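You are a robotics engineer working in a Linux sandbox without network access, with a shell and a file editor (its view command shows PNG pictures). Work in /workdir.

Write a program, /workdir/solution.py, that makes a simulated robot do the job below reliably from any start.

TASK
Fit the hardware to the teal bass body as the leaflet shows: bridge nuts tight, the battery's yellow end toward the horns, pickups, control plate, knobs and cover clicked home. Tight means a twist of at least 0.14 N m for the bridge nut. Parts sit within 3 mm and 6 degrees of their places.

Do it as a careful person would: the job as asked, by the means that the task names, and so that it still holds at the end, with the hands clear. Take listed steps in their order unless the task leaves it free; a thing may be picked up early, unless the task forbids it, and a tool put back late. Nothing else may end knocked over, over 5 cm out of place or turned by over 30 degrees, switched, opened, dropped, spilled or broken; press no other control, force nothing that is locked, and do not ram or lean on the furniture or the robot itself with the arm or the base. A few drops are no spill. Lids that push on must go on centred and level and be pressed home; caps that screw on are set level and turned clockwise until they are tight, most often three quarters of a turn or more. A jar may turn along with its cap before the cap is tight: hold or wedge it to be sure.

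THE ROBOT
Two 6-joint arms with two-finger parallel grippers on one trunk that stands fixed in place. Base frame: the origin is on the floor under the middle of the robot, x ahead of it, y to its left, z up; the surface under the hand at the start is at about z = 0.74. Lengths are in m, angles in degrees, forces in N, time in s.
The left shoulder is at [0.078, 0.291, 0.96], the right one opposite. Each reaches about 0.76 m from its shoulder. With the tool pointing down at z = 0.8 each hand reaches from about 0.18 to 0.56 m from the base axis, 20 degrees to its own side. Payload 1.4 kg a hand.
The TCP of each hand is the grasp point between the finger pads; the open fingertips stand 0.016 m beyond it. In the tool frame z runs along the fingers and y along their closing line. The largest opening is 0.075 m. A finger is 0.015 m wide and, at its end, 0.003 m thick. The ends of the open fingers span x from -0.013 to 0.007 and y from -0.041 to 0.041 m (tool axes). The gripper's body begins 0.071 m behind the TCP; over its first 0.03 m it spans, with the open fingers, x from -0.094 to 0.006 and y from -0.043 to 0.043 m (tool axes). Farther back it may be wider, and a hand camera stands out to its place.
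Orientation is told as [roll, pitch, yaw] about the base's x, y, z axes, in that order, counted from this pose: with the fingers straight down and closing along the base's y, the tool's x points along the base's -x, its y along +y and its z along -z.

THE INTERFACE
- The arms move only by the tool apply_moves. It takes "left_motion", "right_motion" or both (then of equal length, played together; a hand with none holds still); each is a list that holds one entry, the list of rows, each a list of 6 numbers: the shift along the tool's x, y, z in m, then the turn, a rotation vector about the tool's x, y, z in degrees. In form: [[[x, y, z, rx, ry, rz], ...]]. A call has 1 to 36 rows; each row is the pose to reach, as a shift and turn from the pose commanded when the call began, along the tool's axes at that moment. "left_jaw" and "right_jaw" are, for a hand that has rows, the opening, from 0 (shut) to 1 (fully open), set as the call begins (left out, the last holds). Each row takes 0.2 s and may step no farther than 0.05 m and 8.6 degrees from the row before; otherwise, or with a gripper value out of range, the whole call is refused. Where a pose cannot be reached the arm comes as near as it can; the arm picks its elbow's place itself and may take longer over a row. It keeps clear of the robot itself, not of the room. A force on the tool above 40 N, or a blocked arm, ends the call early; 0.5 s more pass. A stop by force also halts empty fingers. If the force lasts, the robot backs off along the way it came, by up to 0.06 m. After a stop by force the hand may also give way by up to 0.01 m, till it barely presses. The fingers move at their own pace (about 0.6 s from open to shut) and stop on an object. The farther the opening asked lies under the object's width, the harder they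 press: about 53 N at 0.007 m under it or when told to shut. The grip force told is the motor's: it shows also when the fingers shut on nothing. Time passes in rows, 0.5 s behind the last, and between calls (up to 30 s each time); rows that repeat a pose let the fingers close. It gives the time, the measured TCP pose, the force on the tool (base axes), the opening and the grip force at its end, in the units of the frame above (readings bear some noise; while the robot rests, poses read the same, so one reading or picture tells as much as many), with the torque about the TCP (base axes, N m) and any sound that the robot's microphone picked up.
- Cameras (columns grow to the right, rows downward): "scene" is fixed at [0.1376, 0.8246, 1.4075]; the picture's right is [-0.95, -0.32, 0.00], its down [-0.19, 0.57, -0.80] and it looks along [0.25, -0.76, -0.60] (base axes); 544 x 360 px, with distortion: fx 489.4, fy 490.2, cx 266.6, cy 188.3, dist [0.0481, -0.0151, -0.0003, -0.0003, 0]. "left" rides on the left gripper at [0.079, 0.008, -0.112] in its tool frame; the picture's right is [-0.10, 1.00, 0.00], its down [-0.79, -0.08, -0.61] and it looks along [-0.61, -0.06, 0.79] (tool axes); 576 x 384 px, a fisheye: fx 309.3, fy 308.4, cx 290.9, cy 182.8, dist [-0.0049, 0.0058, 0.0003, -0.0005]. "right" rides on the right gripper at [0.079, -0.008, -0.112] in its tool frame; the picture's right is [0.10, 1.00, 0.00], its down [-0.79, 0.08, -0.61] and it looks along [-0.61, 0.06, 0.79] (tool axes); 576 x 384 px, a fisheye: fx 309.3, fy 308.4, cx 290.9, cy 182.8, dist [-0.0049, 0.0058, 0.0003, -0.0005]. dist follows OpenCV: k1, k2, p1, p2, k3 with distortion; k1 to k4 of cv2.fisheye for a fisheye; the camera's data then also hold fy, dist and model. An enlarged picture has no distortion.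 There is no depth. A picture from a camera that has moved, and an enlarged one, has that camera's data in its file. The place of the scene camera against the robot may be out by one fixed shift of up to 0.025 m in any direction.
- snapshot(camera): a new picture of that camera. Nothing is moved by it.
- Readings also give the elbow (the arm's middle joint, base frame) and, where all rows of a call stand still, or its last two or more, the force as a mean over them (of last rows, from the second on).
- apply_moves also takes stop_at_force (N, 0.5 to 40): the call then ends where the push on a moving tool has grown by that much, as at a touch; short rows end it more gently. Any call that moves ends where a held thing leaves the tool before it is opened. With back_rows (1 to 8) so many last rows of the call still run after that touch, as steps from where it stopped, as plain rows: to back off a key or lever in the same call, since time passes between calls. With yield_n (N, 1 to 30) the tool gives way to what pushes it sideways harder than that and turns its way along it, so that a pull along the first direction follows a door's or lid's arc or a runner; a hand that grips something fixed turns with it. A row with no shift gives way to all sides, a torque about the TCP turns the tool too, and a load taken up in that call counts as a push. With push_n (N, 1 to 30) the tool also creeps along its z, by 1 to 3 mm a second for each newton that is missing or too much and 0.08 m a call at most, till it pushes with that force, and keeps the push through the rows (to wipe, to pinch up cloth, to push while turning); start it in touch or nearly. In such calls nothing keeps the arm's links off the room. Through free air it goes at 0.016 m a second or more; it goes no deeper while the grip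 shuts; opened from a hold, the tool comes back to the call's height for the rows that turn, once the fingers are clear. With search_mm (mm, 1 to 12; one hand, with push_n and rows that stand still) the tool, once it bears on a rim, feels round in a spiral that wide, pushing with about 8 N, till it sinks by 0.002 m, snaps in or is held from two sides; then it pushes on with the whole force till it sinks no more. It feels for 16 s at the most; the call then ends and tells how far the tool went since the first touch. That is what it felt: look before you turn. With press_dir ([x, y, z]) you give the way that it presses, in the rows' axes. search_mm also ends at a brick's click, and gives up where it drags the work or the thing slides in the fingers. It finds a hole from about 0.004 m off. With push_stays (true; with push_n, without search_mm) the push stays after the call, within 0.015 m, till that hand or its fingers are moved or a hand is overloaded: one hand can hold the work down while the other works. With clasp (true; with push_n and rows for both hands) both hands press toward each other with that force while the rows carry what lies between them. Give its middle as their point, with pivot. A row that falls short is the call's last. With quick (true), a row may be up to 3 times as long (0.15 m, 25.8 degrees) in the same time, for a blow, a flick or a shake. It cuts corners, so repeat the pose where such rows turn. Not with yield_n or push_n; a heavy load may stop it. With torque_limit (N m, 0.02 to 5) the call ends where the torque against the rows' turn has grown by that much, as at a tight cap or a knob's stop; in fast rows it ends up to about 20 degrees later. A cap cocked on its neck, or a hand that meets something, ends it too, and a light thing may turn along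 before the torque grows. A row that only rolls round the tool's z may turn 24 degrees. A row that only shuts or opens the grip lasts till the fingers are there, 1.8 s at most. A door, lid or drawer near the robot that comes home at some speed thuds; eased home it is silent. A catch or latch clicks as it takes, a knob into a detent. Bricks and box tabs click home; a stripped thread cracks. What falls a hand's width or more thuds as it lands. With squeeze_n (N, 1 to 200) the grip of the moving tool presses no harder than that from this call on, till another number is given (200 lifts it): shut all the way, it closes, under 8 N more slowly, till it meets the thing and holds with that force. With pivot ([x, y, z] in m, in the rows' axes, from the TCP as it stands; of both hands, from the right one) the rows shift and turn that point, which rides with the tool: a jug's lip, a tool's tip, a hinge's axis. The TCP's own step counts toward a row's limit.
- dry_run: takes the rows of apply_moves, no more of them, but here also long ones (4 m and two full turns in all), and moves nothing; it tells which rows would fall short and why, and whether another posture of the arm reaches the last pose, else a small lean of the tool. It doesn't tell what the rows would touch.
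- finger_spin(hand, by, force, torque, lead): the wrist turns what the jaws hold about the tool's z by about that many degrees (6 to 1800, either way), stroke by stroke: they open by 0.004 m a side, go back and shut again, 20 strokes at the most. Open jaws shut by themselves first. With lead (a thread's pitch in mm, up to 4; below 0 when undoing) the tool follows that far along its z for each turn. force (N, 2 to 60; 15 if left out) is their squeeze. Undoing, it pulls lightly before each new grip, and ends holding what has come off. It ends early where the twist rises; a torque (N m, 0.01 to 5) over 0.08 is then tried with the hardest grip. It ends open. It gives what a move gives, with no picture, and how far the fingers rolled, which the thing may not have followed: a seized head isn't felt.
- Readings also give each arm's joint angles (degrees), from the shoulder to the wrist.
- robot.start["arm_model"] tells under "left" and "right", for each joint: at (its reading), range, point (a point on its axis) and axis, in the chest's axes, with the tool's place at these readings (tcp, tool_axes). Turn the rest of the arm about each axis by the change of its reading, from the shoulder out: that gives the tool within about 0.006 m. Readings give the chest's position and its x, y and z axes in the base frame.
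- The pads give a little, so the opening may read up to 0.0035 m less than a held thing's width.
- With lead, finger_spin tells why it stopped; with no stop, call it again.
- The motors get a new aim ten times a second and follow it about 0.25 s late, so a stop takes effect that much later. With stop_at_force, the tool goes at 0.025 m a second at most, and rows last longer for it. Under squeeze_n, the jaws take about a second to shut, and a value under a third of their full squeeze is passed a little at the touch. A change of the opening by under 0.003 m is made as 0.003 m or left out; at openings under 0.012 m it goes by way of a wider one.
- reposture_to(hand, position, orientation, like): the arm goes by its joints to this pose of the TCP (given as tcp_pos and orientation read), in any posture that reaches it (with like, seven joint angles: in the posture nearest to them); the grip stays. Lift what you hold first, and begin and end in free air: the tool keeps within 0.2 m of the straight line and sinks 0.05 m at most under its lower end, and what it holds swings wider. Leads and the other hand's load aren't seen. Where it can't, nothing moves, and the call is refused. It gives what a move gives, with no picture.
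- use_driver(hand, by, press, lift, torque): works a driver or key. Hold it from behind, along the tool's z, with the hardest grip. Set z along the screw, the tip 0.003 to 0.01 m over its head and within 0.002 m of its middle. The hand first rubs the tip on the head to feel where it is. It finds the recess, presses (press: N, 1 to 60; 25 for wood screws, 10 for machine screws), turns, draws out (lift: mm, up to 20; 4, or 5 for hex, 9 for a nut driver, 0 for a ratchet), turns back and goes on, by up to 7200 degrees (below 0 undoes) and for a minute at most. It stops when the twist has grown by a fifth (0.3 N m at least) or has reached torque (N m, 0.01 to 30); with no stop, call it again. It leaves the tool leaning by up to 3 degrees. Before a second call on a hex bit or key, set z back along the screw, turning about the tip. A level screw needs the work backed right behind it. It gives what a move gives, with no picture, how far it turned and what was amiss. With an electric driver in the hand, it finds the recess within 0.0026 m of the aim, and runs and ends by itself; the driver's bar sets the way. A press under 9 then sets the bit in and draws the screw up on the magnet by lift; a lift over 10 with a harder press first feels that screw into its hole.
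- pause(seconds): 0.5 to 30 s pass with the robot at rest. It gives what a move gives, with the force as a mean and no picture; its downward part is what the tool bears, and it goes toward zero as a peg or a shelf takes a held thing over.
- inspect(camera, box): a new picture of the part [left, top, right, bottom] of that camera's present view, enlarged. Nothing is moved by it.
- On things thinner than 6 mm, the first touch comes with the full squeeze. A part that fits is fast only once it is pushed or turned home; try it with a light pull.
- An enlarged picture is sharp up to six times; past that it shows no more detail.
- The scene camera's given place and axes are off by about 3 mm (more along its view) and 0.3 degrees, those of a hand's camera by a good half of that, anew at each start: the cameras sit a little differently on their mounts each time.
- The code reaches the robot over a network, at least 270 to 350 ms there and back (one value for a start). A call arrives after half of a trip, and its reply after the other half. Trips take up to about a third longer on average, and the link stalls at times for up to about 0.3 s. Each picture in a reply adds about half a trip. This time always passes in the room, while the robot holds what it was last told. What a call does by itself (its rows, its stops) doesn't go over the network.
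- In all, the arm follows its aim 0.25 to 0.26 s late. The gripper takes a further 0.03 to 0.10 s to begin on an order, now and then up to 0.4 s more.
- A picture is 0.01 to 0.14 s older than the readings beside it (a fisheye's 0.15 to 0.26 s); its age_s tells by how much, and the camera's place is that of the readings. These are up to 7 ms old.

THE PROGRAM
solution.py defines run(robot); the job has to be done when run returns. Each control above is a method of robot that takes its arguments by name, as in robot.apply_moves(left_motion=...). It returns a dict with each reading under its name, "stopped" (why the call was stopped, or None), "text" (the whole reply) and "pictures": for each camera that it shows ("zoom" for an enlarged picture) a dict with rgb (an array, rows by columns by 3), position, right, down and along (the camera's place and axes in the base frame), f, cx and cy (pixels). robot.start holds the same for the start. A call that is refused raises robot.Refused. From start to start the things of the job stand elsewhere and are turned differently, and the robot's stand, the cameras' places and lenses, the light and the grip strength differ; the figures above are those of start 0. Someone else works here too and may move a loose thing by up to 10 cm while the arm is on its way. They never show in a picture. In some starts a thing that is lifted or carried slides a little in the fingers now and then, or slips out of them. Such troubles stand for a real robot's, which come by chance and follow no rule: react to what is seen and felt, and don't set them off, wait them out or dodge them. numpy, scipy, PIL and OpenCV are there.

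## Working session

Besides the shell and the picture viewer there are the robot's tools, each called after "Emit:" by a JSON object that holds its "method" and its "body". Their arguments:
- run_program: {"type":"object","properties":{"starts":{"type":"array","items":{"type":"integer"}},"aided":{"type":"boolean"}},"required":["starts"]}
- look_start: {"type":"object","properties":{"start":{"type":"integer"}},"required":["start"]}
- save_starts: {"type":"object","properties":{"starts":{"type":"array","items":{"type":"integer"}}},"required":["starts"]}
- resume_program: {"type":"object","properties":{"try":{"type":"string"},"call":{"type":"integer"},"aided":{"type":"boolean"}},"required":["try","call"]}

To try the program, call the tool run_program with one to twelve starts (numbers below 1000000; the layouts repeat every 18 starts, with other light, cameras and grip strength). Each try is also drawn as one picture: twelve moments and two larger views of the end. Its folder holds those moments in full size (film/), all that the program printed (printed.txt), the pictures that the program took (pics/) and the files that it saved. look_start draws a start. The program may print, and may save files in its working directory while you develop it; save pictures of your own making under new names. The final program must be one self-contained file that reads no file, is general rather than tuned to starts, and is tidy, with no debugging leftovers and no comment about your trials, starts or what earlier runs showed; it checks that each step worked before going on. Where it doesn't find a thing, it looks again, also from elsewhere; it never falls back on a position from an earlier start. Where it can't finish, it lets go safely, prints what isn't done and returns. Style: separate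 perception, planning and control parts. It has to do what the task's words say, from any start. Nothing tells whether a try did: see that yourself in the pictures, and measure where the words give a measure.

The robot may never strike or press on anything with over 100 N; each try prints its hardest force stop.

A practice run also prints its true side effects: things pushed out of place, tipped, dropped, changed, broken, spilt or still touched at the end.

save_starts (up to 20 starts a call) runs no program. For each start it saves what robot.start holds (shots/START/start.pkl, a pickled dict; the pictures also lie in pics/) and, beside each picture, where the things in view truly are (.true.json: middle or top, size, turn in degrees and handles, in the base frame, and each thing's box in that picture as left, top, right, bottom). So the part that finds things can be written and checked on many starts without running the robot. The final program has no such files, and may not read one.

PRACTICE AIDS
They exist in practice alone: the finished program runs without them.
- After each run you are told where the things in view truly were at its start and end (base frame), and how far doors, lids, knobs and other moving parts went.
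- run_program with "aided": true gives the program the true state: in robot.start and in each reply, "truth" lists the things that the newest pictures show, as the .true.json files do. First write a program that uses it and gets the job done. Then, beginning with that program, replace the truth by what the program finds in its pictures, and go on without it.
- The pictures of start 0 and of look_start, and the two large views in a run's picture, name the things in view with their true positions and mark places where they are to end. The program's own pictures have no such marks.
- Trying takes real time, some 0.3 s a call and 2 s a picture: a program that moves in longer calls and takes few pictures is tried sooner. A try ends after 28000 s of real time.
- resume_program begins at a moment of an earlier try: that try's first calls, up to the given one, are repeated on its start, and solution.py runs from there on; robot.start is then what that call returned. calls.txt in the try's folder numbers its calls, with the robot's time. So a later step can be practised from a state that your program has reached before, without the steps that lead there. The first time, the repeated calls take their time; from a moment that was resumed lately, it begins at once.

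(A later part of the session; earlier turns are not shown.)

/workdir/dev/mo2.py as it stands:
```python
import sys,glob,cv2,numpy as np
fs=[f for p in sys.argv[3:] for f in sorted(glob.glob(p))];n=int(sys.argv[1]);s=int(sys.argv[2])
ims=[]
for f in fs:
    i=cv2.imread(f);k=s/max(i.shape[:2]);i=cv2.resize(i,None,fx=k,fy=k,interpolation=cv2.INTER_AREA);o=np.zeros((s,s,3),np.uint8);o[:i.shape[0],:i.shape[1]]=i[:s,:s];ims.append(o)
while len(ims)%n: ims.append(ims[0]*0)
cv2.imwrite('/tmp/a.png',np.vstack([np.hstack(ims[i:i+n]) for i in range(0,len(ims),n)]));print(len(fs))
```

```bash
cd /workdir && cat src/44_parts.py dev/d_log.py dev/d_run.py dev/d_base.py
```

```text
@dataclass(eq=False)
class Kind:
    """One sort of hardware. Its frame stands at the middle of its underside when it is fitted.

    seats: its places in the body's frame (x, y, z in mm).
    entry: how far above its seat it begins to enter (mm).
    let_go: how far above its seat it is far enough in to be let go (mm).
    grips: the ways to hold it, each a closing line, a width and points between the pads (mm).
    faces: its directions that can point up when it lies at rest.
    twins: the turns that leave it looking the same.
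    aliases: the turns about its middle that only the marks on its top tell apart.
    clicks: whether it has to be pressed until it clicks.
    host: the part on which it sits, if that is not the body.
    """
    name: str
    shape: Shape
    seats: list
    entry: float
    let_go: float
    grips: list
    faces: list
    twins: np.ndarray
    round: bool = False
    aliases: np.ndarray = field(default_factory=lambda: turns(1))
    clicks: bool = False
    host: "Kind" = None

    @cached_property
    def size(self):
        return np.linalg.norm(np.ptp(self.shape.hull, axis=0))

    @cached_property
    def middle(self):
        return (self.shape.hull.min(0) + self.shape.hull.max(0)) / 2

    def turn_between(self, poses, pose):
        """By how many degrees poses differ from another one, as far as that can be told."""
        if self.round:
            return angle(poses[..., :3, 2], pose[:3, 2])
        trace = np.einsum("...ij,tij->...t", poses[..., :3, :3], (pose @ self.twins)[:, :3, :3])
        return np.degrees(np.arccos(np.clip((trace.max(-1) - 1) / 2, -1, 1)))

    def seat(self, number, height=0.0):
        return shift(np.array(self.seats[number], float) * MM + height * Z)


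def turns(count):
    return turn(Z, np.arange(count) * 360 / count)


def spots(diameter, xs, ys, height, material, weight):
    return [Mark(layers(circle(diameter, x, y, 12), height), material, weight)
            for x in xs for y in ys]


def underside(diameter, material):
    return Mark(layers(circle(diameter, sides=12)[::-1], 0), material, normal=(0, 0, -1))


def pickup(name, length, material, poles, x):
    core = layers(rounded(length - 2.6, 87.5, 2.3), 1.3, 30.8)
    shape = Shape([Solid(core, material, 1.3)],
                  spots(6, poles, STRINGS, 32.4, "spot" if material == "black" else "any", 0.7),
                  creases=0.3 if material == "black" else 0.2)
    grips = [(X, length, [(0, y, z) for y, z in ((0, 16), (0, 25), (22, 16), (22, 24))]),
             (Z, 32, [(0, y, 16) for y in (0, 22)])]
    return Kind(name, shape, [(x, 0, -20)], 20, 6, grips, [Z, -Z, X, Y], turns(2),
                aliases=turn(Y, [0, 180]), clicks=True)


STRINGS = (-28.5, -9.5, 9.5, 28.5)
SHAFTS = (-40, 0, 40)

WIDE_PICKUP = pickup("wide pickup", 36, "black", (-8, 8), -55.5)
SLIM_PICKUP = pickup("slim pickup", 20, "cream", (0,), 24.5)
BRIDGE = Kind(
    "bridge",
    Shape([Solid(layers(rounded(26, 130, 3.2), 0, 11), "chrome"),
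           Solid(layers(rounded(35, 80, 3.2, -17.5), 0, 11), "chrome")],
          spots(7, (0,), (-54, 54), 11, "black", 2) + spots(5.8, (-26,), STRINGS, 11, "black", 2)
          + [Mark(layers(rounded(17, 15.5, 0, 0, y), 11), weight=0.5) for y in STRINGS]),
    [(-135.5, 0, 0)], STUD_HEIGHT, 3, [(X, 48, [(-11, 0, 6.5), (-11, 0, 8)])], [Z], turns(1))
NUT = Kind(
    "bridge nut",
    Shape([Solid(layers(circle(23.7), 4.2, 13.8), "black"),
           Solid(layers(circle(13.8), 0, 4.2), "black")],
          spots(6.6, (0,), (0,), 14, "any", 1.5) + [underside(d, "any") for d in (8.3, 13.4)],
          step=1, creases=1),
    [(x, y, 11) for x, y in STUDS], STUD_HEIGHT - 11, 0,
    [(Y, 23.7, [(0, 0, 9), (0, 0, 6)]), (Z, 13.8, [(0, 0, 6.9)])], [Z, -Z, X], turns(24),
    round=True, host=BRIDGE)
SADDLE = Kind(
    "saddle",
    Shape([Solid(brick(15.8, 14.35, 0, 20, 0.8), "brass", 0.8)],
          [Mark(layers(rounded(14.2, 2.3), 20))], step=1, creases=0.15),
    [(-135.5, y, 4) for y in STRINGS], 7, 3,
    [(X, 15.8, [(0, 0, 10), (0, 0, 14)]), (Y, 14.35, [(0, 0, 10)]), (Z, 20, [(0, 0, 10)])],
    [Z, -Z, X, Y], turns(2), aliases=turn(Y, [0, 0, 180, 180]) @ turn(Z, [0, 90, 0, 90]),
    host=BRIDGE)
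SADDLE_CORE = Shape([Solid(brick(6, 14.35, 0, 20))], step=20)
PLATE = Kind(
    "control plate",
    Shape([Solid(layers(rounded(122, 29.8, 7.7), 19.6, 22.2), "chrome"),
           Solid(layers(rounded(108, 22, 4.5), 0, 19.6), "steel")]
          + [Solid(layers(circle(10.5, x, 0, 12), 22.2, 24.3), "chrome") for x in SHAFTS]
          + [Solid(layers(circle(5.8, x, 0, 12), 24.3, 36.1), "brass") for x in SHAFTS]),
    [(-85.5, -100, -19.6)], 19.6, 8,
    [(Y, 29.8, [(0, 0, 21)]), (X, 45.8, [(20, 0, 30)]), (Z, 22.2, [(20, 0, 11.1)])],
    [Z, unit([0, 19.6, 3.9])], turns(2), clicks=True)
KNOB = Kind(
    "knob",
    Shape([Solid(layers(circle(19.1), 0, 12.3), "black"),
           Solid(np.vstack([layers(circle(19.05), 12.3, 15.4), layers(circle(15.8), 17.1),
                            layers(circle(11), 18.5), layers(circle(4), 19)]), "chrome")],
          [underside(7.4, "any")], step=1),
    [(-85.5 + x, -100, 5) for x in SHAFTS], 11.5, 6,
    [(Y, 19, [(0, 0, 8)]), (Z, 19, [(0, 0, 9.5)])], [Z, -Z, X], turns(24), round=True,
    clicks=True, host=PLATE)
BATTERY = Kind(
    "battery",
    Shape([Solid(brick(33.5, 17, 0, 26, 0.7, -7.25), "blue", 0.7),
           Solid(brick(11.8, 17, 0, 26, 0.7, 15.4), "yellow", 0.7)]
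          + [Solid([(x, y, z + dz) for y, dz in circle(7, sides=12) for x in (21.3, 24)], "chrome")
             for z in (6.75, 19.25)], step=1.5),
    [(*BOX, -20)], 28, 18,
    [(Y, 17, [(-1, 0, z) for z in (5, 13, 21)]), (X, 48, [(0, 0, 19.25), (0, 0, 6.75)]),
     (Z, 26, [(-1, 0, 13)])],
    [Z, Y, X], np.array([np.eye(4), shift(0, 0, 0.026) @ turn(X, 180)]))
COVER = Kind(
    "battery cover",
    Shape([Solid(brick(63, 31.5, 0, 8), "black"),
           Solid(brick(63.2, 31.7, 8, 12.1, 1.1), "black", 1.1)],
          [Mark(layers(rounded(57.3, 25.9)[::-1], 0), normal=(0, 0, -1))], step=1.5),
    [(*BOX, 0)], 8, 4,
    [(line, width, [(0, 0, z) for z in (3, 6, 9)]) for line, width in ((Y, 31.5), (X, 63))],
    [Z, -Z, Y], turns(2), clicks=True)

LEAFLET_ORDER = (WIDE_PICKUP, SLIM_PICKUP, BRIDGE, NUT, SADDLE, PLATE, KNOB, BATTERY, COVER)


@dataclass(eq=False)
class Part:
    """One piece of hardware, its pose in the base frame and how well pictures bore that out.

    Once it is put in, it has a seat's number; it is fast when it has clicked or is tight, and
    home when it has also been seen at its right height.
    """
    kind: Kind
    pose: np.ndarray
    support: float = 1.0
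    studied: bool = False
    number: int = None
    fast: bool = False
    home: bool = False

    @property
    def centre(self):
        return apply(self.pose, self.kind.middle)

    @property
    def hull(self):
        return apply(self.pose, self.kind.shape.hull)

    def covers(self, points, margin):
        """Whether any of these points lies in the part or within so far of it."""
        return (self.kind.shape.depth(apply(inverse(self.pose), points)) > -margin).any()


T0=time.time();ME={}
def tt(): return '[%d|%d]'%(ME['b'].link.robot.n,time.time()-T0)
def wrap(cls,name,after=None,before=None):
    f=getattr(cls,name) if not isinstance(cls,dict) else cls[name]
    def g(*a,**k):
        x=before(*a,**k) if before else None
        r=f(*a,**k)
        if after: after(r,x,*a,**k)
        return r
    cls.__setitem__(name,g) if isinstance(cls,dict) else setattr(cls,name,g)
LAST={}
wrap(Arm,'enlarge',lambda r,x,*a,**k:LAST.update(view=r))
wrap(globals(),'fit_shape',lambda r,x,shape,*a,**k:isinstance(shape,Shape) and LAST.update({shape:r}))
def p3(v,n=1): return '('+' '.join('%.*f'%(n,x) for x in v)+')'
def desc(p): return '%s %s T%d s%.2f'%(p.kind.name,p3(p.centre*1e3,0),angle(p.pose[:3,2],Z),p.support)
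def pit(t): return int(round(np.degrees(np.arcsin(t[2,0]))))
wrap(Link,'call',lambda r,x,s,c,**k:(r.get('stopped') or 'heard' in r['text'] or 'short' in r['text']) and print('   !',tt(),(r.get('stopped') or '')[:70],[l[:170] for l in r['text'].split('\n') if l.startswith('heard') or 'short' in l]))
def a_exam(r,x,b,blob,*a):
    new=[p for p in b.loose if p not in x];pic('ex',LAST['view'],[(p.kind.shape,p.pose) for p in new])
    print('  exam',blob.sort,p3(blob.point*1e3,0),int(blob.length*1e3),[desc(p) for p in new])
    ME['exams']=ME.get('exams',0)+1
wrap(Bench,'examine',a_exam,lambda b,*a:list(b.loose))
def a_rec(r,x,*a): LAST['found']=r
wrap(globals(),'recognise',a_rec)
def a_study(r,x,b,part):
    f=LAST['found'];print('  study',tt(),desc(part),'n',len(f.views),'sup %.2f col %.2f sure %.1f'%(f.support,f.colour,min(f.sureness,9)))
    pic('study',f.views[-1],[(part.kind.shape,f.poses[-1])])
wrap(Bench,'study',a_study)
wrap(Fitter,'plan',lambda c,x,*a:c and print('  plan DRAG',tt(),c.hand,'r%.1f'%c.risk,p3(c.move*1e3),pit(c.pick),int(heading(c.pick[:3,0]))) if isinstance(c,Drag) else c and print('  plan',tt(),c.hand,'ROUGH'*c.rough,'c%.1f r%.1f w%.0f o%.0f %d>%d'%(c.cost,c.risk,c.width*1e3,c.opening*1e3,pit(c.pick),pit(c.place)),'' if c.rest is None else 'rest '+p3(c.rest[:3,3]*1e3,0)))
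def a_sight(r,x,f,arm,part):
    print('  sight',p3((apply(r,part.kind.middle)-part.centre)*1e3),'%.1f deg'%part.kind.turn_between(r,part.pose),'sup %.2f'%LAST[part.kind.shape].support);pic('sight',LAST['view'],[(part.kind.shape,r)])
wrap(Fitter,'sight',a_sight)
def a_refit(r,x,h,view,play,*a):
    LAST['refit']='held %s %.2f'%(p3(mm6(h.grip@inverse(x))),r.support)
    if play>.35: print('  '+LAST['refit'],'w%.1f'%(h.arm.opening*1e3));pic('held',view,[(h.kind.shape,r.pose)])
wrap(Hold,'refit',a_refit,lambda h,*a:h.grip)
def a_whole(r,x,view,body,*a):
    LAST['whole']=r;d=(r.pose-body)[:3,3]*1e3
    if np.linalg.norm(d)>3.5 or r.support<.45: print('   body moved',p3(d),'%.2f'%r.support)
wrap(globals(),'fit_assembly',a_whole)
def a_aim(r,x,f,n):
    seat,v=r;h=f.hold;k=h.kind;d=mm6(h.pose@inverse(seat));d[:3]=(h.pose-seat)[:3,3]*1e3-[0,0,k.entry]
    print('   aim off',p3(d),LAST['refit'],'seat',p3((seat-f.bench.body@k.seat(n))[:3,3]*1e3),'%.2f'%LAST['whole'].support,'%.2f'%LAST[k.host.shape if k.host else BODY].support)
    pic('aim',v,[(BODY,LAST['whole' if k.host else BODY].pose),(k.shape,h.pose)]+([(k.host.shape,LAST[k.host.shape].pose)] if k.host else []))
wrap(Fitter,'aim',a_aim)
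wrap(Arm,'bear_down',lambda r,x,arm,tool,point,force:force!=4.5 and print('   bear',force,p3((arm.tool-tool)[:3,3]*1e3),'%.1f deg'%gap(arm.tool,tool)[1],'F',p3(arm.reading('force'),0)))
def a_meas(r,x,f,view,part):
    tr=[t for t in f.bench.link.robot.truth or [] if TRUE_NAMES.get(t['name']) is part.kind and np.linalg.norm(np.array(t['centre'])-part.centre)<.015]
    print('  measure',tt(),'NOT THERE' if r is None else '%.1f'%(r*1e3),'col %.2f'%LAST['col'],[(t['centre'],t['tilt']) for t in tr]);pic('meas',LAST['view'],[(part.kind.shape,shift(0,0,r or 0)@LAST['seat'])],[(BODY_BLOCK,f.bench.body,0)])
wrap(globals(),'colour_match',lambda r,*a:LAST.update(col=r))
wrap(Fitter,'see_fitted',a_meas);wrap(Fitter,'see_seat',lambda r,*a:LAST.update(seat=r))
wrap(Fitter,'wring',lambda r,x,f,arm,part,before,t:print('   wring',tt(),'%.2f before %.2f turned %.0f'%(r,before,gap(x,arm.tool)[1])),lambda f,arm,*a:arm.tool)
import traceback,resource
VERBOSE=False
real_run=run
def a_fit(r,x,f,k,n):
    if x is not f.bench.seated(k,n): checkpoint(f.bench,k.name)
wrap(Fitter,'fit',a_fit,lambda f,k,n:print('==',k.name,n) or (getattr(f.bench.seated(k,n),'home',0) and f.bench.seated(k,n)))
def b_rec(f):
    print('  TROUBLE',tt(),sys.exc_info()[1]);'view' in LAST and pic('trouble',LAST['view'],[])
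wrap(Fitter,'recover',None,b_rec)
wrap(globals(),'calibrate',lambda r,*a:LAST.update(misses=r[1]))
def a_find(r,x,b,pts,*a):
    print('find',len(pts),'missing',{k.name:int(b.missing(k)) for k in LEAFLET_ORDER if b.missing(k)},'exams',ME.get('exams'),tt(),[desc(p) for p in b.loose if p not in x or VERBOSE])
    if not a: checkpoint(b,'inventory')
wrap(Bench,'find_parts',a_find,lambda b,*a:list(b.loose))
wrap(Bench,'set_up',lambda r,x,b:(print('misses',p3(LAST['misses'])),checkpoint(b,'set_up')))
def run(robot):
    b,x=restore(robot);job=Job(Dev(robot)) if b is None else Job.__new__(Job)
    if b is not None:
        job.bench=b;job.fitter=Fitter(b)
        for p in b.fitted: p.home=p.home or p.fast
        for k,v in vars(Bench(b.link.robot)).items(): vars(b).setdefault(k,v)
        job.prepare=lambda:b.loose or b.fitted or b.find_parts(b.floor())
    ME['b']=job.bench;globals()['Job']=lambda robot:job
    out=sys.stdout;sys.stdout=open('log.txt','w',buffering=1)
    try: real_run(robot)
    except Exception: traceback.print_exc(file=sys.stdout);traceback.print_exc(limit=-2,file=out)
    sys.stdout=out
    lines=open('log.txt').read().split('\n')
    print('\n'.join(l[:150] for l in lines if l.startswith(('  TROUBLE','Stopped','Not done','All hard'))))
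    print('hops',sum(l.startswith('   aim') for l in lines)-2*len(job.bench.fitted),tt(),'cpu %.0f mem %d'%(time.process_time(),resource.getrusage(0).ru_maxrss/1e3))
import pickle,time,sys,os,glob,json
np.set_printoptions(suppress=True,precision=2,linewidth=190)
KINDS={k.name:k for k in LEAFLET_ORDER}
TRUE_NAMES={'bass bridge':BRIDGE,'string saddle':SADDLE,'bass battery':BATTERY,'wide pickup':WIDE_PICKUP,'slim pickup':SLIM_PICKUP,'bridge nut':NUT,'control plate':PLATE,'dome knob':KNOB,'battery cover':COVER}
def mm6(p): return twist(p)*[1e3,1e3,1e3,1,1,1]
class Dev:
    """robot wrapper that counts calls"""
    def __init__(s,robot,start=None,n=0): s._r=robot;s.start=start or robot.start;s.Refused=robot.Refused;s.n=n;s.truth=None
    def __getattr__(s,name):
        def f(**k):
            s.n+=1;r=getattr(s._r,name)(**k)
            if r.get('truth'): s.truth=r['truth']
            return r
        return f
def skey(r): return '%.1f_%s'%(r['time'],'_'.join('%d'%round(1e4*x) for x in list(r['left_tcp_pos'])+list(r['right_tcp_pos'])))
class P(pickle.Pickler):
    def persistent_id(s,o):
        if isinstance(o,Kind): return ('kind',o.name)
        if isinstance(o,Dev): return ('robot',)
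        if isinstance(o,Terrain): return ('none',)
        if isinstance(o,Shape):
            for n,x in dict(globals(),**{'F%d'%i:f for i,f in FINGERS.items()}).items():
                if x is o: return ('shape',n)
        if isinstance(o,type) and o.__name__ in globals() and globals()[o.__name__] is o: return ('shape',o.__name__)
class U(pickle.Unpickler):
    def persistent_load(s,p):
        if p[0]=='kind': return KINDS[p[1]]
        if p[0]=='robot': return s.robot
        if p[0]=='shape': return dict(globals(),**{'F%d'%i:f for i,f in FINGERS.items()})[p[1]]
def checkpoint(b,label,extra=None):
    r=b.link.robot;b.link.call('pause',seconds=.5)
    with open('/workdir/dev/states/%s.pkl'%skey(b.link.readings),'wb') as f:
        pickle.dump((r.start,r.n),f);P(f).dump((b,extra))
    print('CHECKPOINT',label,'call',r.n,'t',b.link.readings['time'])
def restore(robot):
    key=np.array(skey(robot.start).split('_'),float)
    if key[0]<1: return None,None
    fs=sorted(glob.glob('/workdir/dev/states/*.pkl'),key=os.path.getmtime)[::-1]
    d=[np.abs(np.array(os.path.basename(f)[:-4].split('_'),float)-key).sum() for f in fs];p=fs[int(np.argmin(d))];print('restore',skey(robot.start),p,min(d))
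    with open(p,'rb') as f:
        start,n=pickle.load(f);u=U(f);u.robot=Dev(robot,start,n);b,extra=u.load()
    b.link.readings=robot.start;vars(b).setdefault("brink",b.mat[0,3]-.198);b.settle(b.body,b.mat);return b,extra
def layout_truth(start):
    best=None
    for s in range(18):
        d={}
        for c in ['scene','left','right']:
            for t in json.load(open(f'/workdir/shots/{s}/pics/000_{c}.true.json'))['things']: d[(t['name'],tuple(t['centre']))]=t
        tr=start['truth'];tr=tr['things'] if isinstance(tr,dict) else tr
        n=sum((t['name'],tuple(t['centre'])) in d for t in tr)
        if best is None or n>best[0]: best=(n,list(d.values()))
    return best[1]
def truth_parts(b,things):
    t=[t for t in things if t['name']=='bass body'][0]
    fix=b.body@shift(-.0016,-.0029,-.0095)@inverse(shift(*t['centre'][:2],.7825)@turn(Z,t['yaw']));out=[]
    for t in things:
        if t['name'] in TRUE_NAMES:
            k=TRUE_NAMES[t['name']];out.append(Part(k,fix@shift(t['centre'])@turn(Z,t['yaw'])@turn(X,t['tilt'])@shift(-k.middle)))
    return out
def pic(name,v,items,blockers=()):
    im=(255*(v.rgb/255)**.8).astype(np.uint8).copy();cols=[(255,0,255),(0,255,0),(255,60,0),(0,160,255)]
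    for k,(shape,pose) in enumerate(items):
        Q=apply(pose,shape.edges(apply(inverse(pose),v.eye)).points);Q=Q[v.shows(Q,0,blockers)]
        for p in v.project(Q): cv2.circle(im,(int(p[0]*16),int(p[1]*16)),14,cols[k%4],-1,cv2.LINE_AA,4)
    pic.n=getattr(pic,'n',0)+1
    pickle.dump(({k:x for k,x in vars(v).items() if k not in('cache','blockers')},[p for _,p in v.blockers],[p for _,p in items]),open('v_%03d_%s.pkl'%(pic.n,name),'wb'))
    cv2.putText(im,name,(3,20),0,.7,(255,255,0),2);cv2.imwrite('o_%03d_%s.png'%(pic.n,name),im[...,::-1])
def brief(r):
    t=r['text'];keep=[l for l in t.split('\n') if not any(l.startswith(x) for x in('left','right','chest','time','truth'))]
    return ' / '.join(keep)[:300]
```

```bash
cd /workdir && ls runs | tail -8; grep -n "== knob" -A60 runs/046_start76/log.txt | cut -c1-230 | head -120
```

```text
045_start86
045_start97
046_start56
046_start57
046_start60
046_start63
046_start73
046_start76
171:== knob 2
172-  study [864|1061] knob (231 -179 762) T0 s0.63 n 3 sup 0.61 col 1.00 sure 9.0
173-  plan [864|1065] left  c1.5 r1.4 w19 o30 0>0 
174-  sight (2.4 0.1 -0.1) 0.4 deg sup 0.64
175-  held (-0.0 -0.9 -3.1 0.0 -0.6 -0.1) 0.86 w17.8
176-   aim off (4.7 -2.5 16.8 -0.6 -0.8 -0.0) held (-0.4 0.4 -0.5 -0.1 -0.1 0.0) 0.79 seat (0.4 -0.1 -0.5) 0.00 0.71
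177-   aim off (-1.1 0.2 4.5 -0.1 0.2 0.0) held (0.1 -0.2 0.9 -0.0 -0.0 -0.0) 0.78 seat (-0.0 -0.2 -0.2) 0.00 0.65
178-   aim off (0.7 0.6 -5.7 0.5 -0.4 -0.0) held (-0.2 0.1 0.2 0.1 -0.1 0.0) 0.79 seat (-0.6 -0.1 -0.2) 0.00 0.72
179-   bear 10 (0.2 0.4 -0.7) 0.3 deg F (1 0 11)
180-   ! [891|1088]  ['heard: snap']
181-   bear 18 (0.6 1.3 -2.3) 0.5 deg F (-0 -0 17)
182-  measure [897|1093] -0.5 col 1.00 [([0.304, 0.128, 0.807], 0)]
183-CHECKPOINT knob call 898 t 1874.2
184:== knob 1
185-  study [905|1100] knob (558 -176 762) T0 s0.66 n 2 sup 0.70 col 1.00 sure 9.0
186-  plan [905|1101] right  c2.0 r1.4 w19 o30 15>15 
187-  sight (0.9 0.5 -0.5) 0.3 deg sup 0.65
188-  held (5.6 -0.5 -3.6 -0.5 -14.9 -0.2) 0.56 w18.0
189-   aim off (-0.5 0.3 29.8 -0.2 -0.5 0.0) held (6.0 0.4 -9.2 -0.2 0.1 -0.1) 0.57 seat (0.1 -0.3 0.3) 0.47 0.88
190-   ! [920|1115]  ["right hand out of reach, approached as far as the arm can: row 1 (row 1: the arm would meet the robot's body; short by 0.003 m and 1.0 degrees)"]
191-   aim off (-0.0 0.5 11.4 -0.4 -0.2 0.0) held (0.7 -0.0 -0.8 -0.2 -0.8 -0.1) 0.55 seat (-0.3 0.7 0.1) 0.72 0.86
192-   ! [922|1117]  ["right hand out of reach, approached as far as the arm can: row 1 (row 1: the arm would meet the robot's body; short by 0.007 m and 0.0 degrees)"]
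193-   ! [923|1118]  ["right hand out of reach, approached as far as the arm can: row 1 (row 1: the arm would meet the robot's body; short by 0.005 m and 0.0 degrees)"]
194-   ! [924|1119]  ["right hand out of reach, approached as far as the arm can: row 1 (row 1: the arm would meet the robot's body; short by 0.005 m and 0.0 degrees)"]
195-   ! [925|1120]  ["right hand out of reach, approached as far as the arm can: row 2 (row 2: the arm would meet the robot's body; short by 0.005 m and 0.0 degrees)"]
196-   ! [926|1121]  ["right hand out of reach, approached as far as the arm can: row 1 (row 1: the arm would meet the robot's body; short by 0.007 m and 1.0 degrees)"]
197-   aim off (0.0 0.5 11.3 -0.6 -0.3 0.0) held (0.1 -0.1 -0.0 -0.2 0.1 -0.1) 0.54 seat (-0.3 0.7 0.2) 0.72 0.86
198-   ! [932|1127]  ["right hand out of reach, approached as far as the arm can: row 2 (row 2: the arm would meet the robot's body; short by 0.004 m and 0.0 degrees)"]
199-   ! [933|1127]  ["right hand out of reach, approached as far as the arm can: row 1 (row 1: the arm would meet the robot's body; short by 0.007 m and 1.0 degrees)"]
200-   aim off (0.1 0.1 11.2 0.4 -0.1 -0.0) held (1.7 -0.2 -2.6 -0.1 0.1 -0.1) 0.54 seat (0.4 0.6 -0.0) 0.73 0.86
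201-   ! [939|1133]  ["right hand out of reach, approached as far as the arm can: row 2 (row 2: the arm would meet the robot's body; short by 0.005 m and 0.0 degrees)"]
202-   ! [940|1134]  ["right hand out of reach, approached as far as the arm can: row 1 (row 1: the arm would meet the robot's body; short by 0.008 m and 1.0 degrees)"]
203-   aim off (0.2 0.1 10.9 -0.1 -0.2 0.0) held (1.1 0.0 -2.5 -0.1 0.2 -0.1) 0.56 seat (0.2 0.5 0.0) 0.73 0.86
204-   ! [946|1141]  ["right hand out of reach, approached as far as the arm can: row 3 (row 3: the arm would meet the robot's body; short by 0.004 m and 0.0 degrees)"]
205-   ! [947|1141]  ["right hand out of reach, approached as far as the arm can: row 1 (row 1: the arm would meet the robot's body; short by 0.008 m and 1.0 degrees)"]
206-   aim off (0.1 0.1 10.7 -0.1 -0.0 0.0) held (2.2 -0.2 -2.5 -0.1 -0.3 -0.0) 0.55 seat (0.8 0.2 -0.2) 0.72 0.86
207-   ! [953|1148]  ["right hand out of reach, approached as far as the arm can: row 2 (row 2: the arm would meet the robot's body; short by 0.005 m and 0.0 degrees)"]
208-   ! [954|1148]  ["right hand out of reach, approached as far as the arm can: row 1 (row 1: the arm would meet the robot's body; short by 0.008 m and 1.0 degrees)"]
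209-   aim off (0.1 0.1 10.9 -0.2 -0.1 0.0) held (1.8 -0.2 -2.4 -0.0 0.0 -0.0) 0.55 seat (0.8 0.3 -0.1) 0.72 0.86
210-   ! [961|1157]  ["right hand out of reach, approached as far as the arm can: row 2 (row 2: the arm would meet the robot's body; short by 0.005 m and 1.0 degrees)"]
211-   aim off (0.2 0.1 10.0 -0.1 -0.4 0.0) held (1.7 -0.1 -2.8 -0.0 0.2 -0.0) 0.55 seat (0.4 0.2 -1.0) 0.73 0.86
212-   ! [967|1163]  ["right hand out of reach, approached as far as the arm can: row 2 (row 2: the arm would meet the robot's body; short by 0.003 m and 0.0 degrees)"]
213-   ! [968|1164]  ["right hand out of reach, approached as far as the arm can: row 1 (row 1: the arm would meet the robot's body; short by 0.007 m and 1.0 degrees)"]
214-   aim off (0.3 0.1 9.6 -0.2 -0.2 0.0) held (1.4 0.0 -1.9 0.1 0.1 0.0) 0.56 seat (0.3 0.4 -0.9) 0.78 0.85
215-   ! [974|1170]  ["right hand out of reach, approached as far as the arm can: row 2 (row 2: the arm would meet the robot's body; short by 0.005 m and 0.0 degrees)"]
216-   ! [975|1171]  ["right hand out of reach, approached as far as the arm can: row 1 (row 1: the arm would meet the robot's body; short by 0.007 m and 1.0 degrees)"]
217-   aim off (0.3 -0.0 9.7 0.1 0.6 -0.0) held (1.9 0.0 -2.4 0.0 -0.2 -0.0) 0.55 seat (0.7 0.4 -0.4) 0.79 0.88
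218-   ! [982|1178]  ["right hand out of reach, approached as far as the arm can: row 2 (row 2: the arm would meet the robot's body; short by 0.007 m and 2.0 degrees)"]
219-   aim off (0.2 0.1 8.3 -0.2 -1.1 0.0) held (0.7 -0.3 -1.8 -0.1 0.6 -0.0) 0.56 seat (0.2 0.4 -1.1) 0.80 0.85
220-   ! [986|1183]  ["right hand out of reach, approached as far as the arm can: row 3 (row 3: the arm would meet the robot's body; short by 0.003 m and 1.0 degrees)"]
221-   ! [988|1185]  ["right hand out of reach, approached as far as the arm can: row 3 (row 3: the arm would meet the robot's body; short by 0.004 m and 0.0 degrees)"]
222-   ! [989|1185]  ["right hand out of reach, approached as far as the arm can: row 1 (row 1: the arm would meet the robot's body; short by 0.007 m and 1.0 degrees)"]
223-   aim off (0.3 0.1 8.1 -0.1 0.1 0.0) held (1.6 -0.2 -2.4 -0.2 -0.4 -0.1) 0.59 seat (0.3 0.6 -0.8) 0.79 0.87
224-   ! [995|1192]  ["right hand out of reach, approached as far as the arm can: row 3 (row 3: the arm would meet the robot's body; short by 0.005 m and 0.0 degrees)"]
225-   ! [996|1193]  ["right hand out of reach, approached as far as the arm can: row 1 (row 1: the arm would meet the robot's body; short by 0.007 m and 1.0 degrees)"]
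226-   aim off (0.2 0.1 8.1 0.4 -0.1 -0.0) held (1.6 -0.3 -2.4 -0.1 -0.2 0.0) 0.59 seat (0.6 0.6 -0.6) 0.73 0.86
227-   ! [1003|1200]  ["right hand out of reach, approached as far as the arm can: row 1 (row 1: the arm would meet the robot's body; short by 0.007 m and 1.0 degrees)"]
228-   aim off (0.2 0.2 6.4 -0.3 -1.6 0.0) held (0.7 0.0 -0.8 0.0 0.5 0.0) 0.60 seat (0.5 0.6 -1.0) 0.80 0.87
229-   ! [1009|1206]  ["right hand out of reach, approached as far as the arm can: row 2 (row 2: the arm would meet the robot's body; short by 0.006 m and 0.0 degrees)"]
230-   ! [1010|1207]  ["right hand out of reach, approached as far as the arm can: row 1 (row 1: the arm would meet the robot's body; short by 0.007 m and 1.0 degrees)"]
231-   aim off (0.5 -0.1 6.8 0.3 0.8 -0.0) held (1.8 -0.2 -2.9 -0.0 -0.6 0.0) 0.62 seat (0.3 0.9 -0.4) 0.73 0.88
232-   ! [1016|1213]  ["right hand out of reach, approached as far as the arm can: row 2 (row 2: the arm would meet the robot's body; short by 0.003 m and 0.0 degrees)"]
233-   ! [1017|1214]  ["right hand out of reach, approached as far as the arm can: row 1 (row 1: the arm would meet the robot's body; short by 0.008 m and 1.0 degrees)"]
234-   aim off (0.2 -0.0 6.5 -0.3 -0.7 0.0) held (1.5 -0.1 -2.0 -0.1 0.3 -0.1) 0.62 seat (0.9 0.7 0.1) 0.80 0.87
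235-   ! [1023|1221]  ["right hand out of reach, approached as far as the arm can: row 7 (row 7: the arm would meet the robot's body; short by 0.003 m and 0.0 degrees)"]
236-   ! [1024|1222]  ["right hand out of reach, approached as far as the arm can: row 1 (row 1: the arm would meet the robot's body; short by 0.007 m and 1.0 degrees)"]
237-   aim off (0.3 -0.1 6.4 -0.1 -0.1 0.0) held (1.9 -0.3 -2.4 -0.0 -0.1 0.0) 0.62 seat (0.0 1.8 0.2) 0.72 0.87
238-   ! [1030|1228]  ["right hand out of reach, approached as far as the arm can: row 5 (row 5: the arm would meet the robot's body; short by 0.004 m and 0.0 degrees)"]
239-   ! [1031|1229]  ["right hand out of reach, approached as far as the arm can: row 1 (row 1: the arm would meet the robot's body; short by 0.008 m and 1.0 degrees)"]
240-   aim off (0.3 -0.2 6.5 0.6 -0.2 -0.0) held (1.7 -0.1 -2.6 -0.0 0.0 0.0) 0.62 seat (-1.2 2.0 0.8) 0.77 0.86
241-   ! [1038|1237]  ["right hand out of reach, approached as far as the arm can: row 2 (row 2: the arm would meet the robot's body; short by 0.006 m and 1.0 degrees)"]
242-   aim off (0.2 -0.1 6.5 -0.2 -0.7 0.0) held (1.7 0.0 -2.4 0.0 -0.0 0.0) 0.61 seat (0.2 1.4 0.3) 0.73 0.87
243-   ! [1044|1244]  ["right hand out of reach, approached as far as the arm can: row 5 (row 5: the arm would meet the robot's body; short by 0.006 m and 0.0 degrees)"]
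244-   ! [1045|1245]  ["right hand out of reach, approached as far as the arm can: row 1 (row 1: the arm would meet the robot's body; short by 0.008 m and 1.0 degrees)"]
--
253:== knob 1
254-  study [1088|1291] knob (557 -169 762) T0 s0.66 n 2 sup 0.67 col 1.00 sure 9.0
255-  plan [1088|1292] right  c1.9 r1.4 w19 o30 7>7 
256-  sight (1.1 -2.6 -0.7) 0.3 deg sup 0.69
257-  held (0.4 0.5 -0.5 -0.0 -0.2 0.0) 0.81 w17.8
258-   aim off (-4.1 -4.1 4.1 -0.4 0.1 -0.0) held (0.3 -0.5 0.2 0.1 -0.2 -0.0) 0.82 seat (0.3 2.5 0.3) 0.67 0.61
259-   aim off (-0.5 -0.4 6.9 -0.4 0.0 -0.0) held (-0.1 -0.2 -0.2 -0.0 -0.1 -0.0) 0.79 seat (0.6 2.3 0.1) 0.70 0.63
260-   aim off (0.1 -0.7 -10.9 -0.5 0.4 -0.0) held (0.3 0.3 0.0 -0.1 0.9 0.0) 0.71 seat (0.9 0.8 -0.0) 0.72 0.65
261-   bear 10 (-0.5 -0.0 -1.5) 0.4 deg F (1 2 10)
262-   ! [1115|1315]  ['heard: snap']
263-   bear 18 (-1.7 -0.6 -4.7) 1.1 deg F (-1 -2 16)
264-  measure [1121|1320] 0.0 col 1.00 [([0.306, 0.168, 0.807], 0)]
265-CHECKPOINT knob call 1122 t 2216.2
266:== knob 0
267-  study [1132|1334] knob (529 -312 762) T0 s0.67 n 3 sup 0.62 col 1.00 sure 9.0
268-  plan [1132|1336] right  c3.3 r1.4 w19 o30 -22>-23 
269-  sight (1.0 2.8 1.5) 0.5 deg sup 0.70
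270-  held (0.6 -0.5 0.4 0.2 -0.3 -0.1) 0.88 w17.5
271-   aim off (-0.5 -1.4 9.0 0.4 -0.1 -0.0) held (0.3 0.5 0.5 -0.1 -0.5 0.0) 0.79 seat (-0.2 2.1 1.2) 0.55 0.80
272-   aim off (0.9 1.2 8.1 0.2 0.1 0.0) held (-0.1 -0.2 -0.3 -0.1 -0.1 0.0) 0.78 seat (-0.9 2.3 1.5) 0.56 0.78
273-   aim off (0.4 1.2 -10.9 0.2 -0.7 -0.0) held (0.0 0.3 -0.0 0.1 -0.1 -0.0) 0.77 seat (0.2 0.6 -0.0) 0.51 0.87
274-   bear 10 (-1.1 0.3 -1.9) 0.2 deg F (0 1 11)
275-   ! [1158|1362]  ['heard: snap']
276-   bear 18 (-1.6 -1.8 -5.4) 0.3 deg F (1 0 18)
277-  measure [1164|1368] 0.7 col 0.93 [([0.308, 0.208, 0.807], 0)]
278-CHECKPOINT knob call 1165 t 2297.3
279-== battery 0
280-  study [1171|1375] battery (499 -171 765) T0 s0.67 n 2 sup 0.65 col 1.00 sure 9.0
281-  plan [1171|1385] right  c6.1 r0.7 w17 o28 -7>-7 rest (325 -11 792)
282-  sight (1.1 -0.4 0.8) 0.7 deg sup 0.72
283-  held (-0.7 0.7 0.6 0.5 -0.3 0.5) 0.76 w16.3
284-  held (-0.1 -0.5 -0.0 0.0 -0.6 -0.0) 0.73 w16.3
285-  plan [1187|1399] left  c1.9 r1.0 w17 o28 0>0 
286-  sight (1.2 -1.9 0.4) 0.8 deg sup 0.73
287-  held (0.0 -0.2 -0.2 -0.5 -0.3 -0.4) 0.71 w16.3
288-   aim off (-2.9 0.4 14.8 -0.6 0.3 0.3) held (-0.3 -0.9 0.2 -0.0 0.1 -0.3) 0.66 seat (1.2 -0.6 -0.8) 0.76 
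289-   aim off (0.8 1.3 3.7 -0.1 0.4 0.2) held (-0.3 0.2 -0.1 -0.1 0.0 0.0) 0.67 seat (0.6 -1.6 -0.2) 0.73 
290-   aim off (-1.0 0.6 -11.4 0.6 -0.3 0.3) held (0.1 -0.1 0.0 0.0 0.1 -0.1) 0.67 seat (-0.3 -0.7 -1.2) 0.72 
291-  measure [1217|1425] NOT THERE col 0.25 [([0.5, 0.149, 0.785], 0)]
292-  measure [1220|1428] -0.9 col 0.96 [([0.5, 0.149, 0.785], 0)]
293-CHECKPOINT battery call 1221 t 2404.8
294-== battery cover 0
295-  study [1233|1440] battery cover (609 -275 759) T1 s0.77 n 3 sup 0.77 col 1.00 sure 9.0
296-  plan [1233|1444] right  c6.3 r1.4 w63 o74 14>15 rest (337 1 792)
297-  sight (0.8 -2.0 0.8) 1.2 deg sup 0.81
```

```bash
cd /workdir && cat src/20_arm.py; sed -n 1,80p src/40_models.py
```

```text
# ======================================================================================
# Models: the arm
# ======================================================================================

class Kinematics:
    """One arm. It truly stands off its readings: in its foot, its joints and its hand."""

    LOW = np.array([-148.0, -88, 2, -88, 2, -118])
    HIGH = np.array([173.0, 118, 175, 88, 178, 118])
    HUB, UPPER, FORE, KINK, WRIST, PALM, CRANK = 0.02, 0.264, 0.245, 0.06, 0.074, 0.1663, 0.044
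    STIFFNESS = np.radians([80, 80, 80, 10, 10, 10])
    # How large its errors may be (mm, degrees): the joints' offsets and sag, foot and hand.
    SPREAD = np.r_[[1.5] * 3, [3.0] * 3, [0.7] * 3, 10, 10, 4, 0.5, 0.5, [1.0] * 3, [0.25] * 3]

    def __init__(self, start, hand):
        self.side = 1 if hand == "left" else -1
        points = np.array(start["arm_model"][hand]["point"])
        self.base = np.array([points[0, 0], points[0, 1], points[1, 2]]) + start["chest position"]
        self.set_errors(np.zeros(len(self.SPREAD)))
        self.ideal = copy(self)

    def set_errors(self, errors):
        self.errors = errors
        self.offset, self.sag, foot, lean, slip, skew = np.split(errors, [6, 9, 12, 14, 17])
        self.foot = shift(self.base + foot * MM) @ turn(np.r_[lean, 0])
        self.hand = shift(slip * MM) @ turn(skew)

    def links(self, q):
        """Frames of the elbow, the two wrist joints and the tool at these true angles."""
        q, s = np.moveaxis(np.asarray(q, float), -1, 0), self.side
        elbow = (self.foot @ turn(Z, -s * q[0]) @ shift(self.HUB, 0, 0) @ turn(Y, q[1])
                 @ shift(0, 0, self.UPPER) @ turn(Y, q[2]))
        wrist = elbow @ shift(-self.KINK, 0, self.FORE) @ turn(Y, q[3])
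        palm = wrist @ shift(0, 0, self.WRIST) @ turn(X, -s * (q[4] - 90))
        tool = palm @ turn(Z, -s * q[5]) @ shift(self.CRANK, 0, self.PALM) @ self.hand
        return elbow, wrist, palm, tool

    def forward(self, q):
        return self.links(q)[-1]

    def solve(self, tool):
        """True angles for these tool poses; not a number where they are out of reach."""
        tool = inverse(self.foot) @ tool @ inverse(self.hand)
        x, z = tool[..., :3, 0], tool[..., :3, 2]
        pivot = tool[..., :3, 3] - self.CRANK * x - self.PALM * z
        azimuth = np.arctan2(pivot[..., 1], pivot[..., 0])
        out = np.stack([np.cos(azimuth), np.sin(azimuth), 0 * azimuth], -1)
        across = np.cross(Z, out)
        pitch = np.arctan2((z * out).sum(-1), z[..., 2]) % (2 * np.pi)
        a = (pivot * out).sum(-1) - self.HUB - self.WRIST * np.sin(pitch)
        b = pivot[..., 2] - self.WRIST * np.cos(pitch)
        fore = np.hypot(self.FORE, self.KINK)
        cosine = (a * a + b * b - self.UPPER ** 2 - fore ** 2) / (2 * self.UPPER * fore)
        bend = np.arccos(np.where(np.abs(cosine) < 1, cosine, np.nan))
        shoulder = np.arctan2(a, b) - np.arctan2(fore * np.sin(bend),
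                                                 self.UPPER + fore * np.cos(bend))
        elbow = bend + np.arctan2(self.KINK, self.FORE)
        yaw = np.arcsin(np.clip((z * across).sum(-1), -1, 1))
        zero = out * np.cos(pitch)[..., None] - Z * np.sin(pitch)[..., None]
        roll = np.arctan2((x * np.cross(z, zero)).sum(-1), (x * zero).sum(-1))
        s = self.side
        return np.degrees(np.stack([-s * azimuth, shoulder, elbow, pitch - shoulder - elbow,
                                    np.pi / 2 + s * yaw, -s * roll], -1))

    def pressing(self, tools, points, force):
        """The angles to aim at, so that the soft joints press each tool down at its point."""
        q, local = self.solve(tools), apply(inverse(tools), points[:, None])
        moved = self.forward(q[:, None] + 0.01 * np.eye(6))[..., 2, :]
        sunk = points[:, 2:] - (moved[..., :3] * local).sum(-1) - moved[..., 3]
        return q + force * sunk / np.radians(0.01) / self.STIFFNESS

    def error(self, q):
        """True angles less their readings."""
        q = np.radians(np.asarray(q, float))
        wrist = 0.12 * np.sin(q[..., 1:4].sum(-1))
        elbow = wrist + 0.48 * np.sin(q[..., 1] + q[..., 2] - np.arctan2(self.KINK, self.FORE))
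        shoulder = elbow + 0.85 * np.sin(q[..., 1])
        out = np.zeros(q.shape) + self.offset
        out[..., 1:4] += self.sag * np.stack([shoulder, elbow, wrist], -1)
        return out

    def reading(self, q):
        """What the joints read at these true angles."""
        return q - self.error(q - self.error(q))

    def slack(self, q):
        """Degrees left to the nearest joint limit or to a stretched elbow."""
        read = q - self.error(q)
        room = np.minimum(read - self.LOW, self.HIGH - read).min(-1)
        return np.nan_to_num(np.minimum(room, 0.5 * (read[..., 2] - 24)), nan=-90)


# ======================================================================================
# Models: the hand, the bass body and its hardware
# ======================================================================================

TIP = 0.016
OPEN = 0.075

# Sections of a finger (mm): tool z, far and near edge along x, inner and outer face along y.
FINGER_SECTIONS = [(15, -6.9, 7.2, 0.1, 2.35), (-10.6, -25.2, 7.2, 0.1, 6.8),
                   (-27, -41.2, 7.2, 1.5, 13.5), (-43, -70.4, 2.3, 3.1, 23.9),
                   (-62, -95, 7, 3.1, 26)]


def finger_shape(side, sections):
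    return Shape([Solid([(x, side * y, z) for z, far, near, inner, outer in pair
                         for x in (far, near) for y in (inner, outer)], "black")
                  for pair in zip(sections, sections[1:])], step=1.5, creases=0)


FINGERS = {side: finger_shape(side, FINGER_SECTIONS) for side in (1, -1)}
FINGER_ENDS = {side: finger_shape(side, FINGER_SECTIONS[:3]) for side in (1, -1)}
RAILS = Shape([Solid(brick(104, 90, -100, -61, x=-44), "black")], step=50)


def hand_solids(opening):
    """What a hand's own camera sees of it, in the tool's frame."""
    return [(FINGERS[s], shift(0, s * opening / 2, 0)) for s in (1, -1)] + [(RAILS, np.eye(4))]


def spline(points, parts=4):
    points, count = np.array(points, float), len(points)
    run = np.r_[0, np.cumsum(np.linalg.norm(np.diff(points, axis=0), axis=1) ** 0.5)]
    at = np.interp(np.linspace(0, count - 1, parts * (count - 1) + 1), np.arange(count), run)
    return CubicSpline(run, points)(at)


# The body's frame has its origin in the top face and x toward the horns.
BODY_HEIGHT, BODY_FILLET = 0.040, 4.7
BODY_OUTLINE = spline([
    (152.4, 27.7), (146.1, 34.6), (136.7, 42.6), (136.3, 59.2), (149.7, 71.5), (170.5, 80.3),
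    (190.5, 87.9), (194.1, 95), (184.1, 103.6), (159.9, 107.3), (125.2, 105.9), (90.5, 99),
    (55.1, 93.9), (19.9, 99.4), (-15.3, 111.2), (-50.3, 123.6), (-89.9, 127), (-124.6, 120.1),
    (-157.6, 97.5), (-181.6, 63.4), (-194, 19.5), (-197.4, -25), (-192.8, -64.2),
    (-175.4, -96.6), (-147.6, -120.7), (-99.8, -132.8), (-60.6, -129.8), (-20.7, -117.9),
    (19.2, -102.9), (54.9, -96.2), (90.3, -101), (119.9, -103.3), (146.9, -99.1),
    (157.3, -90.4), (150.2, -79.8), (135.6, -68.5), (123.7, -54.6), (128.3, -39.4),
    (141.5, -31.9), (152.4, -30.7)])
NECK_POCKET = np.array([(150, 27.9), (87.5, 27.9), (84.5, 24.9), (84.5, -24.9), (87.5, -27.9),
                        (150, -27.9)])
CAVITIES = [rounded(37.2, 91.2, 3.4, -55.5), rounded(21.2, 91.2, 3.4, 24.5),
            rounded(109.2, 23.2, 4.3, -85.5, -100)]
STUDS, STUD_HEIGHT = [(-135.5, -54), (-135.5, 54)], 20.5
BOX, BOX_HEIGHT = (-75.5, 95), 8

BODY = Shape(
    [Solid(layers(circle(4.8, *stud, 12), 0, STUD_HEIGHT), "chrome") for stud in STUDS]
    + [Solid(brick(56.1, 24.7, 0, BOX_HEIGHT, 0, *BOX), "black")],
    [Mark(layers(cavity, 0), "black") for cavity in CAVITIES]
    + [Mark(layers(BODY_OUTLINE, -BODY_FILLET), "teal", 0.5, closed=False, fillet=BODY_FILLET),
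       Mark(layers(NECK_POCKET, 0), weight=0.5, closed=False),
       Mark(layers(rounded(50.5, 19.1, 0, *BOX), BOX_HEIGHT), "black")], step=2.5)
BODY_BLOCK = Shape([Solid(layers(BODY_OUTLINE[::4] * 1.03, -40, 0))], step=50)


# The mat's frame has its origin in the top face, 159 mm behind the front edge, and x toward
# the leaflet. The platform is the robot's own, in the base frame.
TABLE_TOP, MAT_TOP = 0.74, 0.752
BODY_TOP = MAT_TOP + BODY_HEIGHT
MAT = Shape([Solid(brick(525, 779, -12, 0, x=103.5))], step=6, creases=1)
LEAFLET = Shape([Solid([(x, y, z) for x, z in ((171.4, 0), (325.5, 272.5), (360, 0))
                        for y in (-211, 211)])], step=6, creases=1)
MAT_LINES = Shape(LEAFLET.solids, [Mark(layers(rounded(517, 771, 0, 103.5), 0), "grey")], 6, 1)
SURROUNDINGS = Shape([Solid(brick(700, 500, -12, 70, x=100, y=side * 820)) for side in (1, -1)]
                     + [Solid(brick(500, 2000, -12, 270, x=630))], step=200)
PLATFORM_FRONT = 0.1605
COLUMNS = [Solid(layers(circle(100, 60, y, 12), 860, 1000)) for y in (-300, 300)]
PLATFORM = Shape([Solid(brick(2 * PLATFORM_FRONT / MM, 920, 799, 860))] + COLUMNS, step=200)
PLATFORM_CORE = Shape([Solid(brick(288, 920, 799, 860))] + COLUMNS, step=200)
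```

```bash
cd /workdir && ls runs/046_start76 | grep "^o_" | tr '\n' ' ' | cut -c1-3000; sed -n 244,253p runs/046_start76/log.txt | cut -c1-200
```

```text
o_001_ex.png o_002_ex.png o_003_ex.png o_004_ex.png o_005_ex.png o_006_ex.png o_007_ex.png o_008_ex.png o_009_ex.png o_010_ex.png o_011_ex.png o_012_ex.png o_013_ex.png o_014_ex.png o_015_ex.png o_016_ex.png o_017_study.png o_018_sight.png o_019_held.png o_020_aim.png o_021_aim.png o_022_aim.png o_023_meas.png o_024_meas.png o_025_study.png o_026_sight.png o_027_held.png o_028_held.png o_029_sight.png o_030_held.png o_031_held.png o_032_sight.png o_033_held.png o_034_aim.png o_035_aim.png o_036_aim.png o_037_meas.png o_038_study.png o_039_sight.png o_040_held.png o_041_aim.png o_042_aim.png o_043_aim.png o_044_meas.png o_045_study.png o_046_sight.png o_047_held.png o_048_aim.png o_049_aim.png o_050_aim.png o_051_meas.png o_052_meas.png o_053_study.png o_054_sight.png o_055_held.png o_056_aim.png o_057_aim.png o_058_aim.png o_059_aim.png o_060_aim.png o_061_meas.png o_062_meas.png o_063_meas.png o_064_study.png o_065_sight.png o_066_held.png o_067_aim.png o_068_aim.png o_069_aim.png o_070_meas.png o_071_study.png o_072_sight.png o_073_held.png o_074_aim.png o_075_aim.png o_076_aim.png o_077_aim.png o_078_aim.png o_079_meas.png o_080_study.png o_081_sight.png o_082_held.png o_083_aim.png o_084_aim.png o_085_aim.png o_086_aim.png o_087_meas.png o_088_study.png o_089_sight.png o_090_held.png o_091_aim.png o_092_aim.png o_093_aim.png o_094_meas.png o_095_meas.png o_096_meas.png o_097_meas.png o_098_meas.png o_099_meas.png o_100_study.png o_101_sight.png o_102_held.png o_103_aim.png o_104_aim.png o_105_aim.png o_106_meas.png o_107_meas.png o_108_study.png o_109_sight.png o_110_held.png o_111_aim.png o_112_aim.png o_113_aim.png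 o_114_meas.png o_115_study.png o_116_sight.png o_117_held.png o_118_aim.png o_119_aim.png o_120_aim.png o_121_aim.png o_122_aim.png o_123_aim.png o_124_aim.png o_125_aim.png o_126_aim.png o_127_aim.png o_128_aim.png o_129_aim.png o_130_aim.png o_131_aim.png o_132_aim.png o_133_aim.png o_134_aim.png o_135_aim.png o_136_aim.png o_137_aim.png o_138_aim.png o_139_aim.png o_140_trouble.png o_141_held.png o_142_study.png o_143_sight.png o_144_held.png o_145_aim.png o_146_aim.png o_147_aim.png o_148_meas.png o_149_study.png o_150_sight.png o_151_held.png o_152_aim.png o_153_aim.png o_154_aim.png o_155_meas.png o_156_study.png o_157_sight.png o_158_held.png o_159_held.png o_160_sight.png o_161_held.png o_162_aim.png o_163_aim.png o_164_aim.png o_165_meas.png o_166_meas.png o_167_study.png o_168_sight.png o_169_held.png o_170_held.png o_171_sight.png o_172_held.png o_173_aim.png o_174_aim.png o_175_aim.png o_176_aim.png o_177_meas.png o_178_meas.png o_179_meas.png o_180_meas.png o_181_meas.png 
   ! [1045|1245]  ["right hand out of reach, approached as far as the arm can: row 1 (row 1: the arm would meet the robot's body; short by 0.008 m and 1.0 degrees)"]
   aim off (0.3 0.1 6.7 0.2 -0.6 -0.0) held (1.2 -0.1 -2.1 0.1 0.5 0.0) 0.63 seat (-1.6 2.0 0.6) 0.72 0.86
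   ! [1052|1252]  ["right hand out of reach, approached as far as the arm can: row 2 (row 2: the arm would meet the robot's body; short by 0.008 m and 2.0 degrees)"]
   aim off (0.4 -0.2 6.0 0.5 -0.0 -0.0) held (1.6 -0.2 -2.7 -0.0 -0.1 -0.0) 0.62 seat (-0.8 1.7 0.4) 0.79 0.86
   ! [1059|1260]  ["right hand out of reach, approached as far as the arm can: row 1 (row 1: the arm would meet the robot's body; short by 0.006 m and 1.0 degrees)"]
   aim off (0.4 0.0 5.8 -0.5 -0.1 0.0) held (1.5 -0.1 -2.3 0.0 0.1 0.0) 0.63 seat (-1.0 1.8 0.5) 0.77 0.88
  TROUBLE [1061|1262] the knob does not enter its seat
  held (1.7 -0.9 -2.9 -0.2 -0.5 -0.0) 0.55 w18.0
Trying again: the knob does not enter its seat.
== knob 1
```

```bash
cd /workdir && python3 dev/mo2.py 3 560 runs/046_start76/o_116_sight.png runs/046_start76/o_117_held.png runs/046_start76/o_118_aim.png runs/046_start76/o_119_aim.png runs/046_start76/o_139_aim.png runs/046_start76/o_141_held.png
```

```text
6
```

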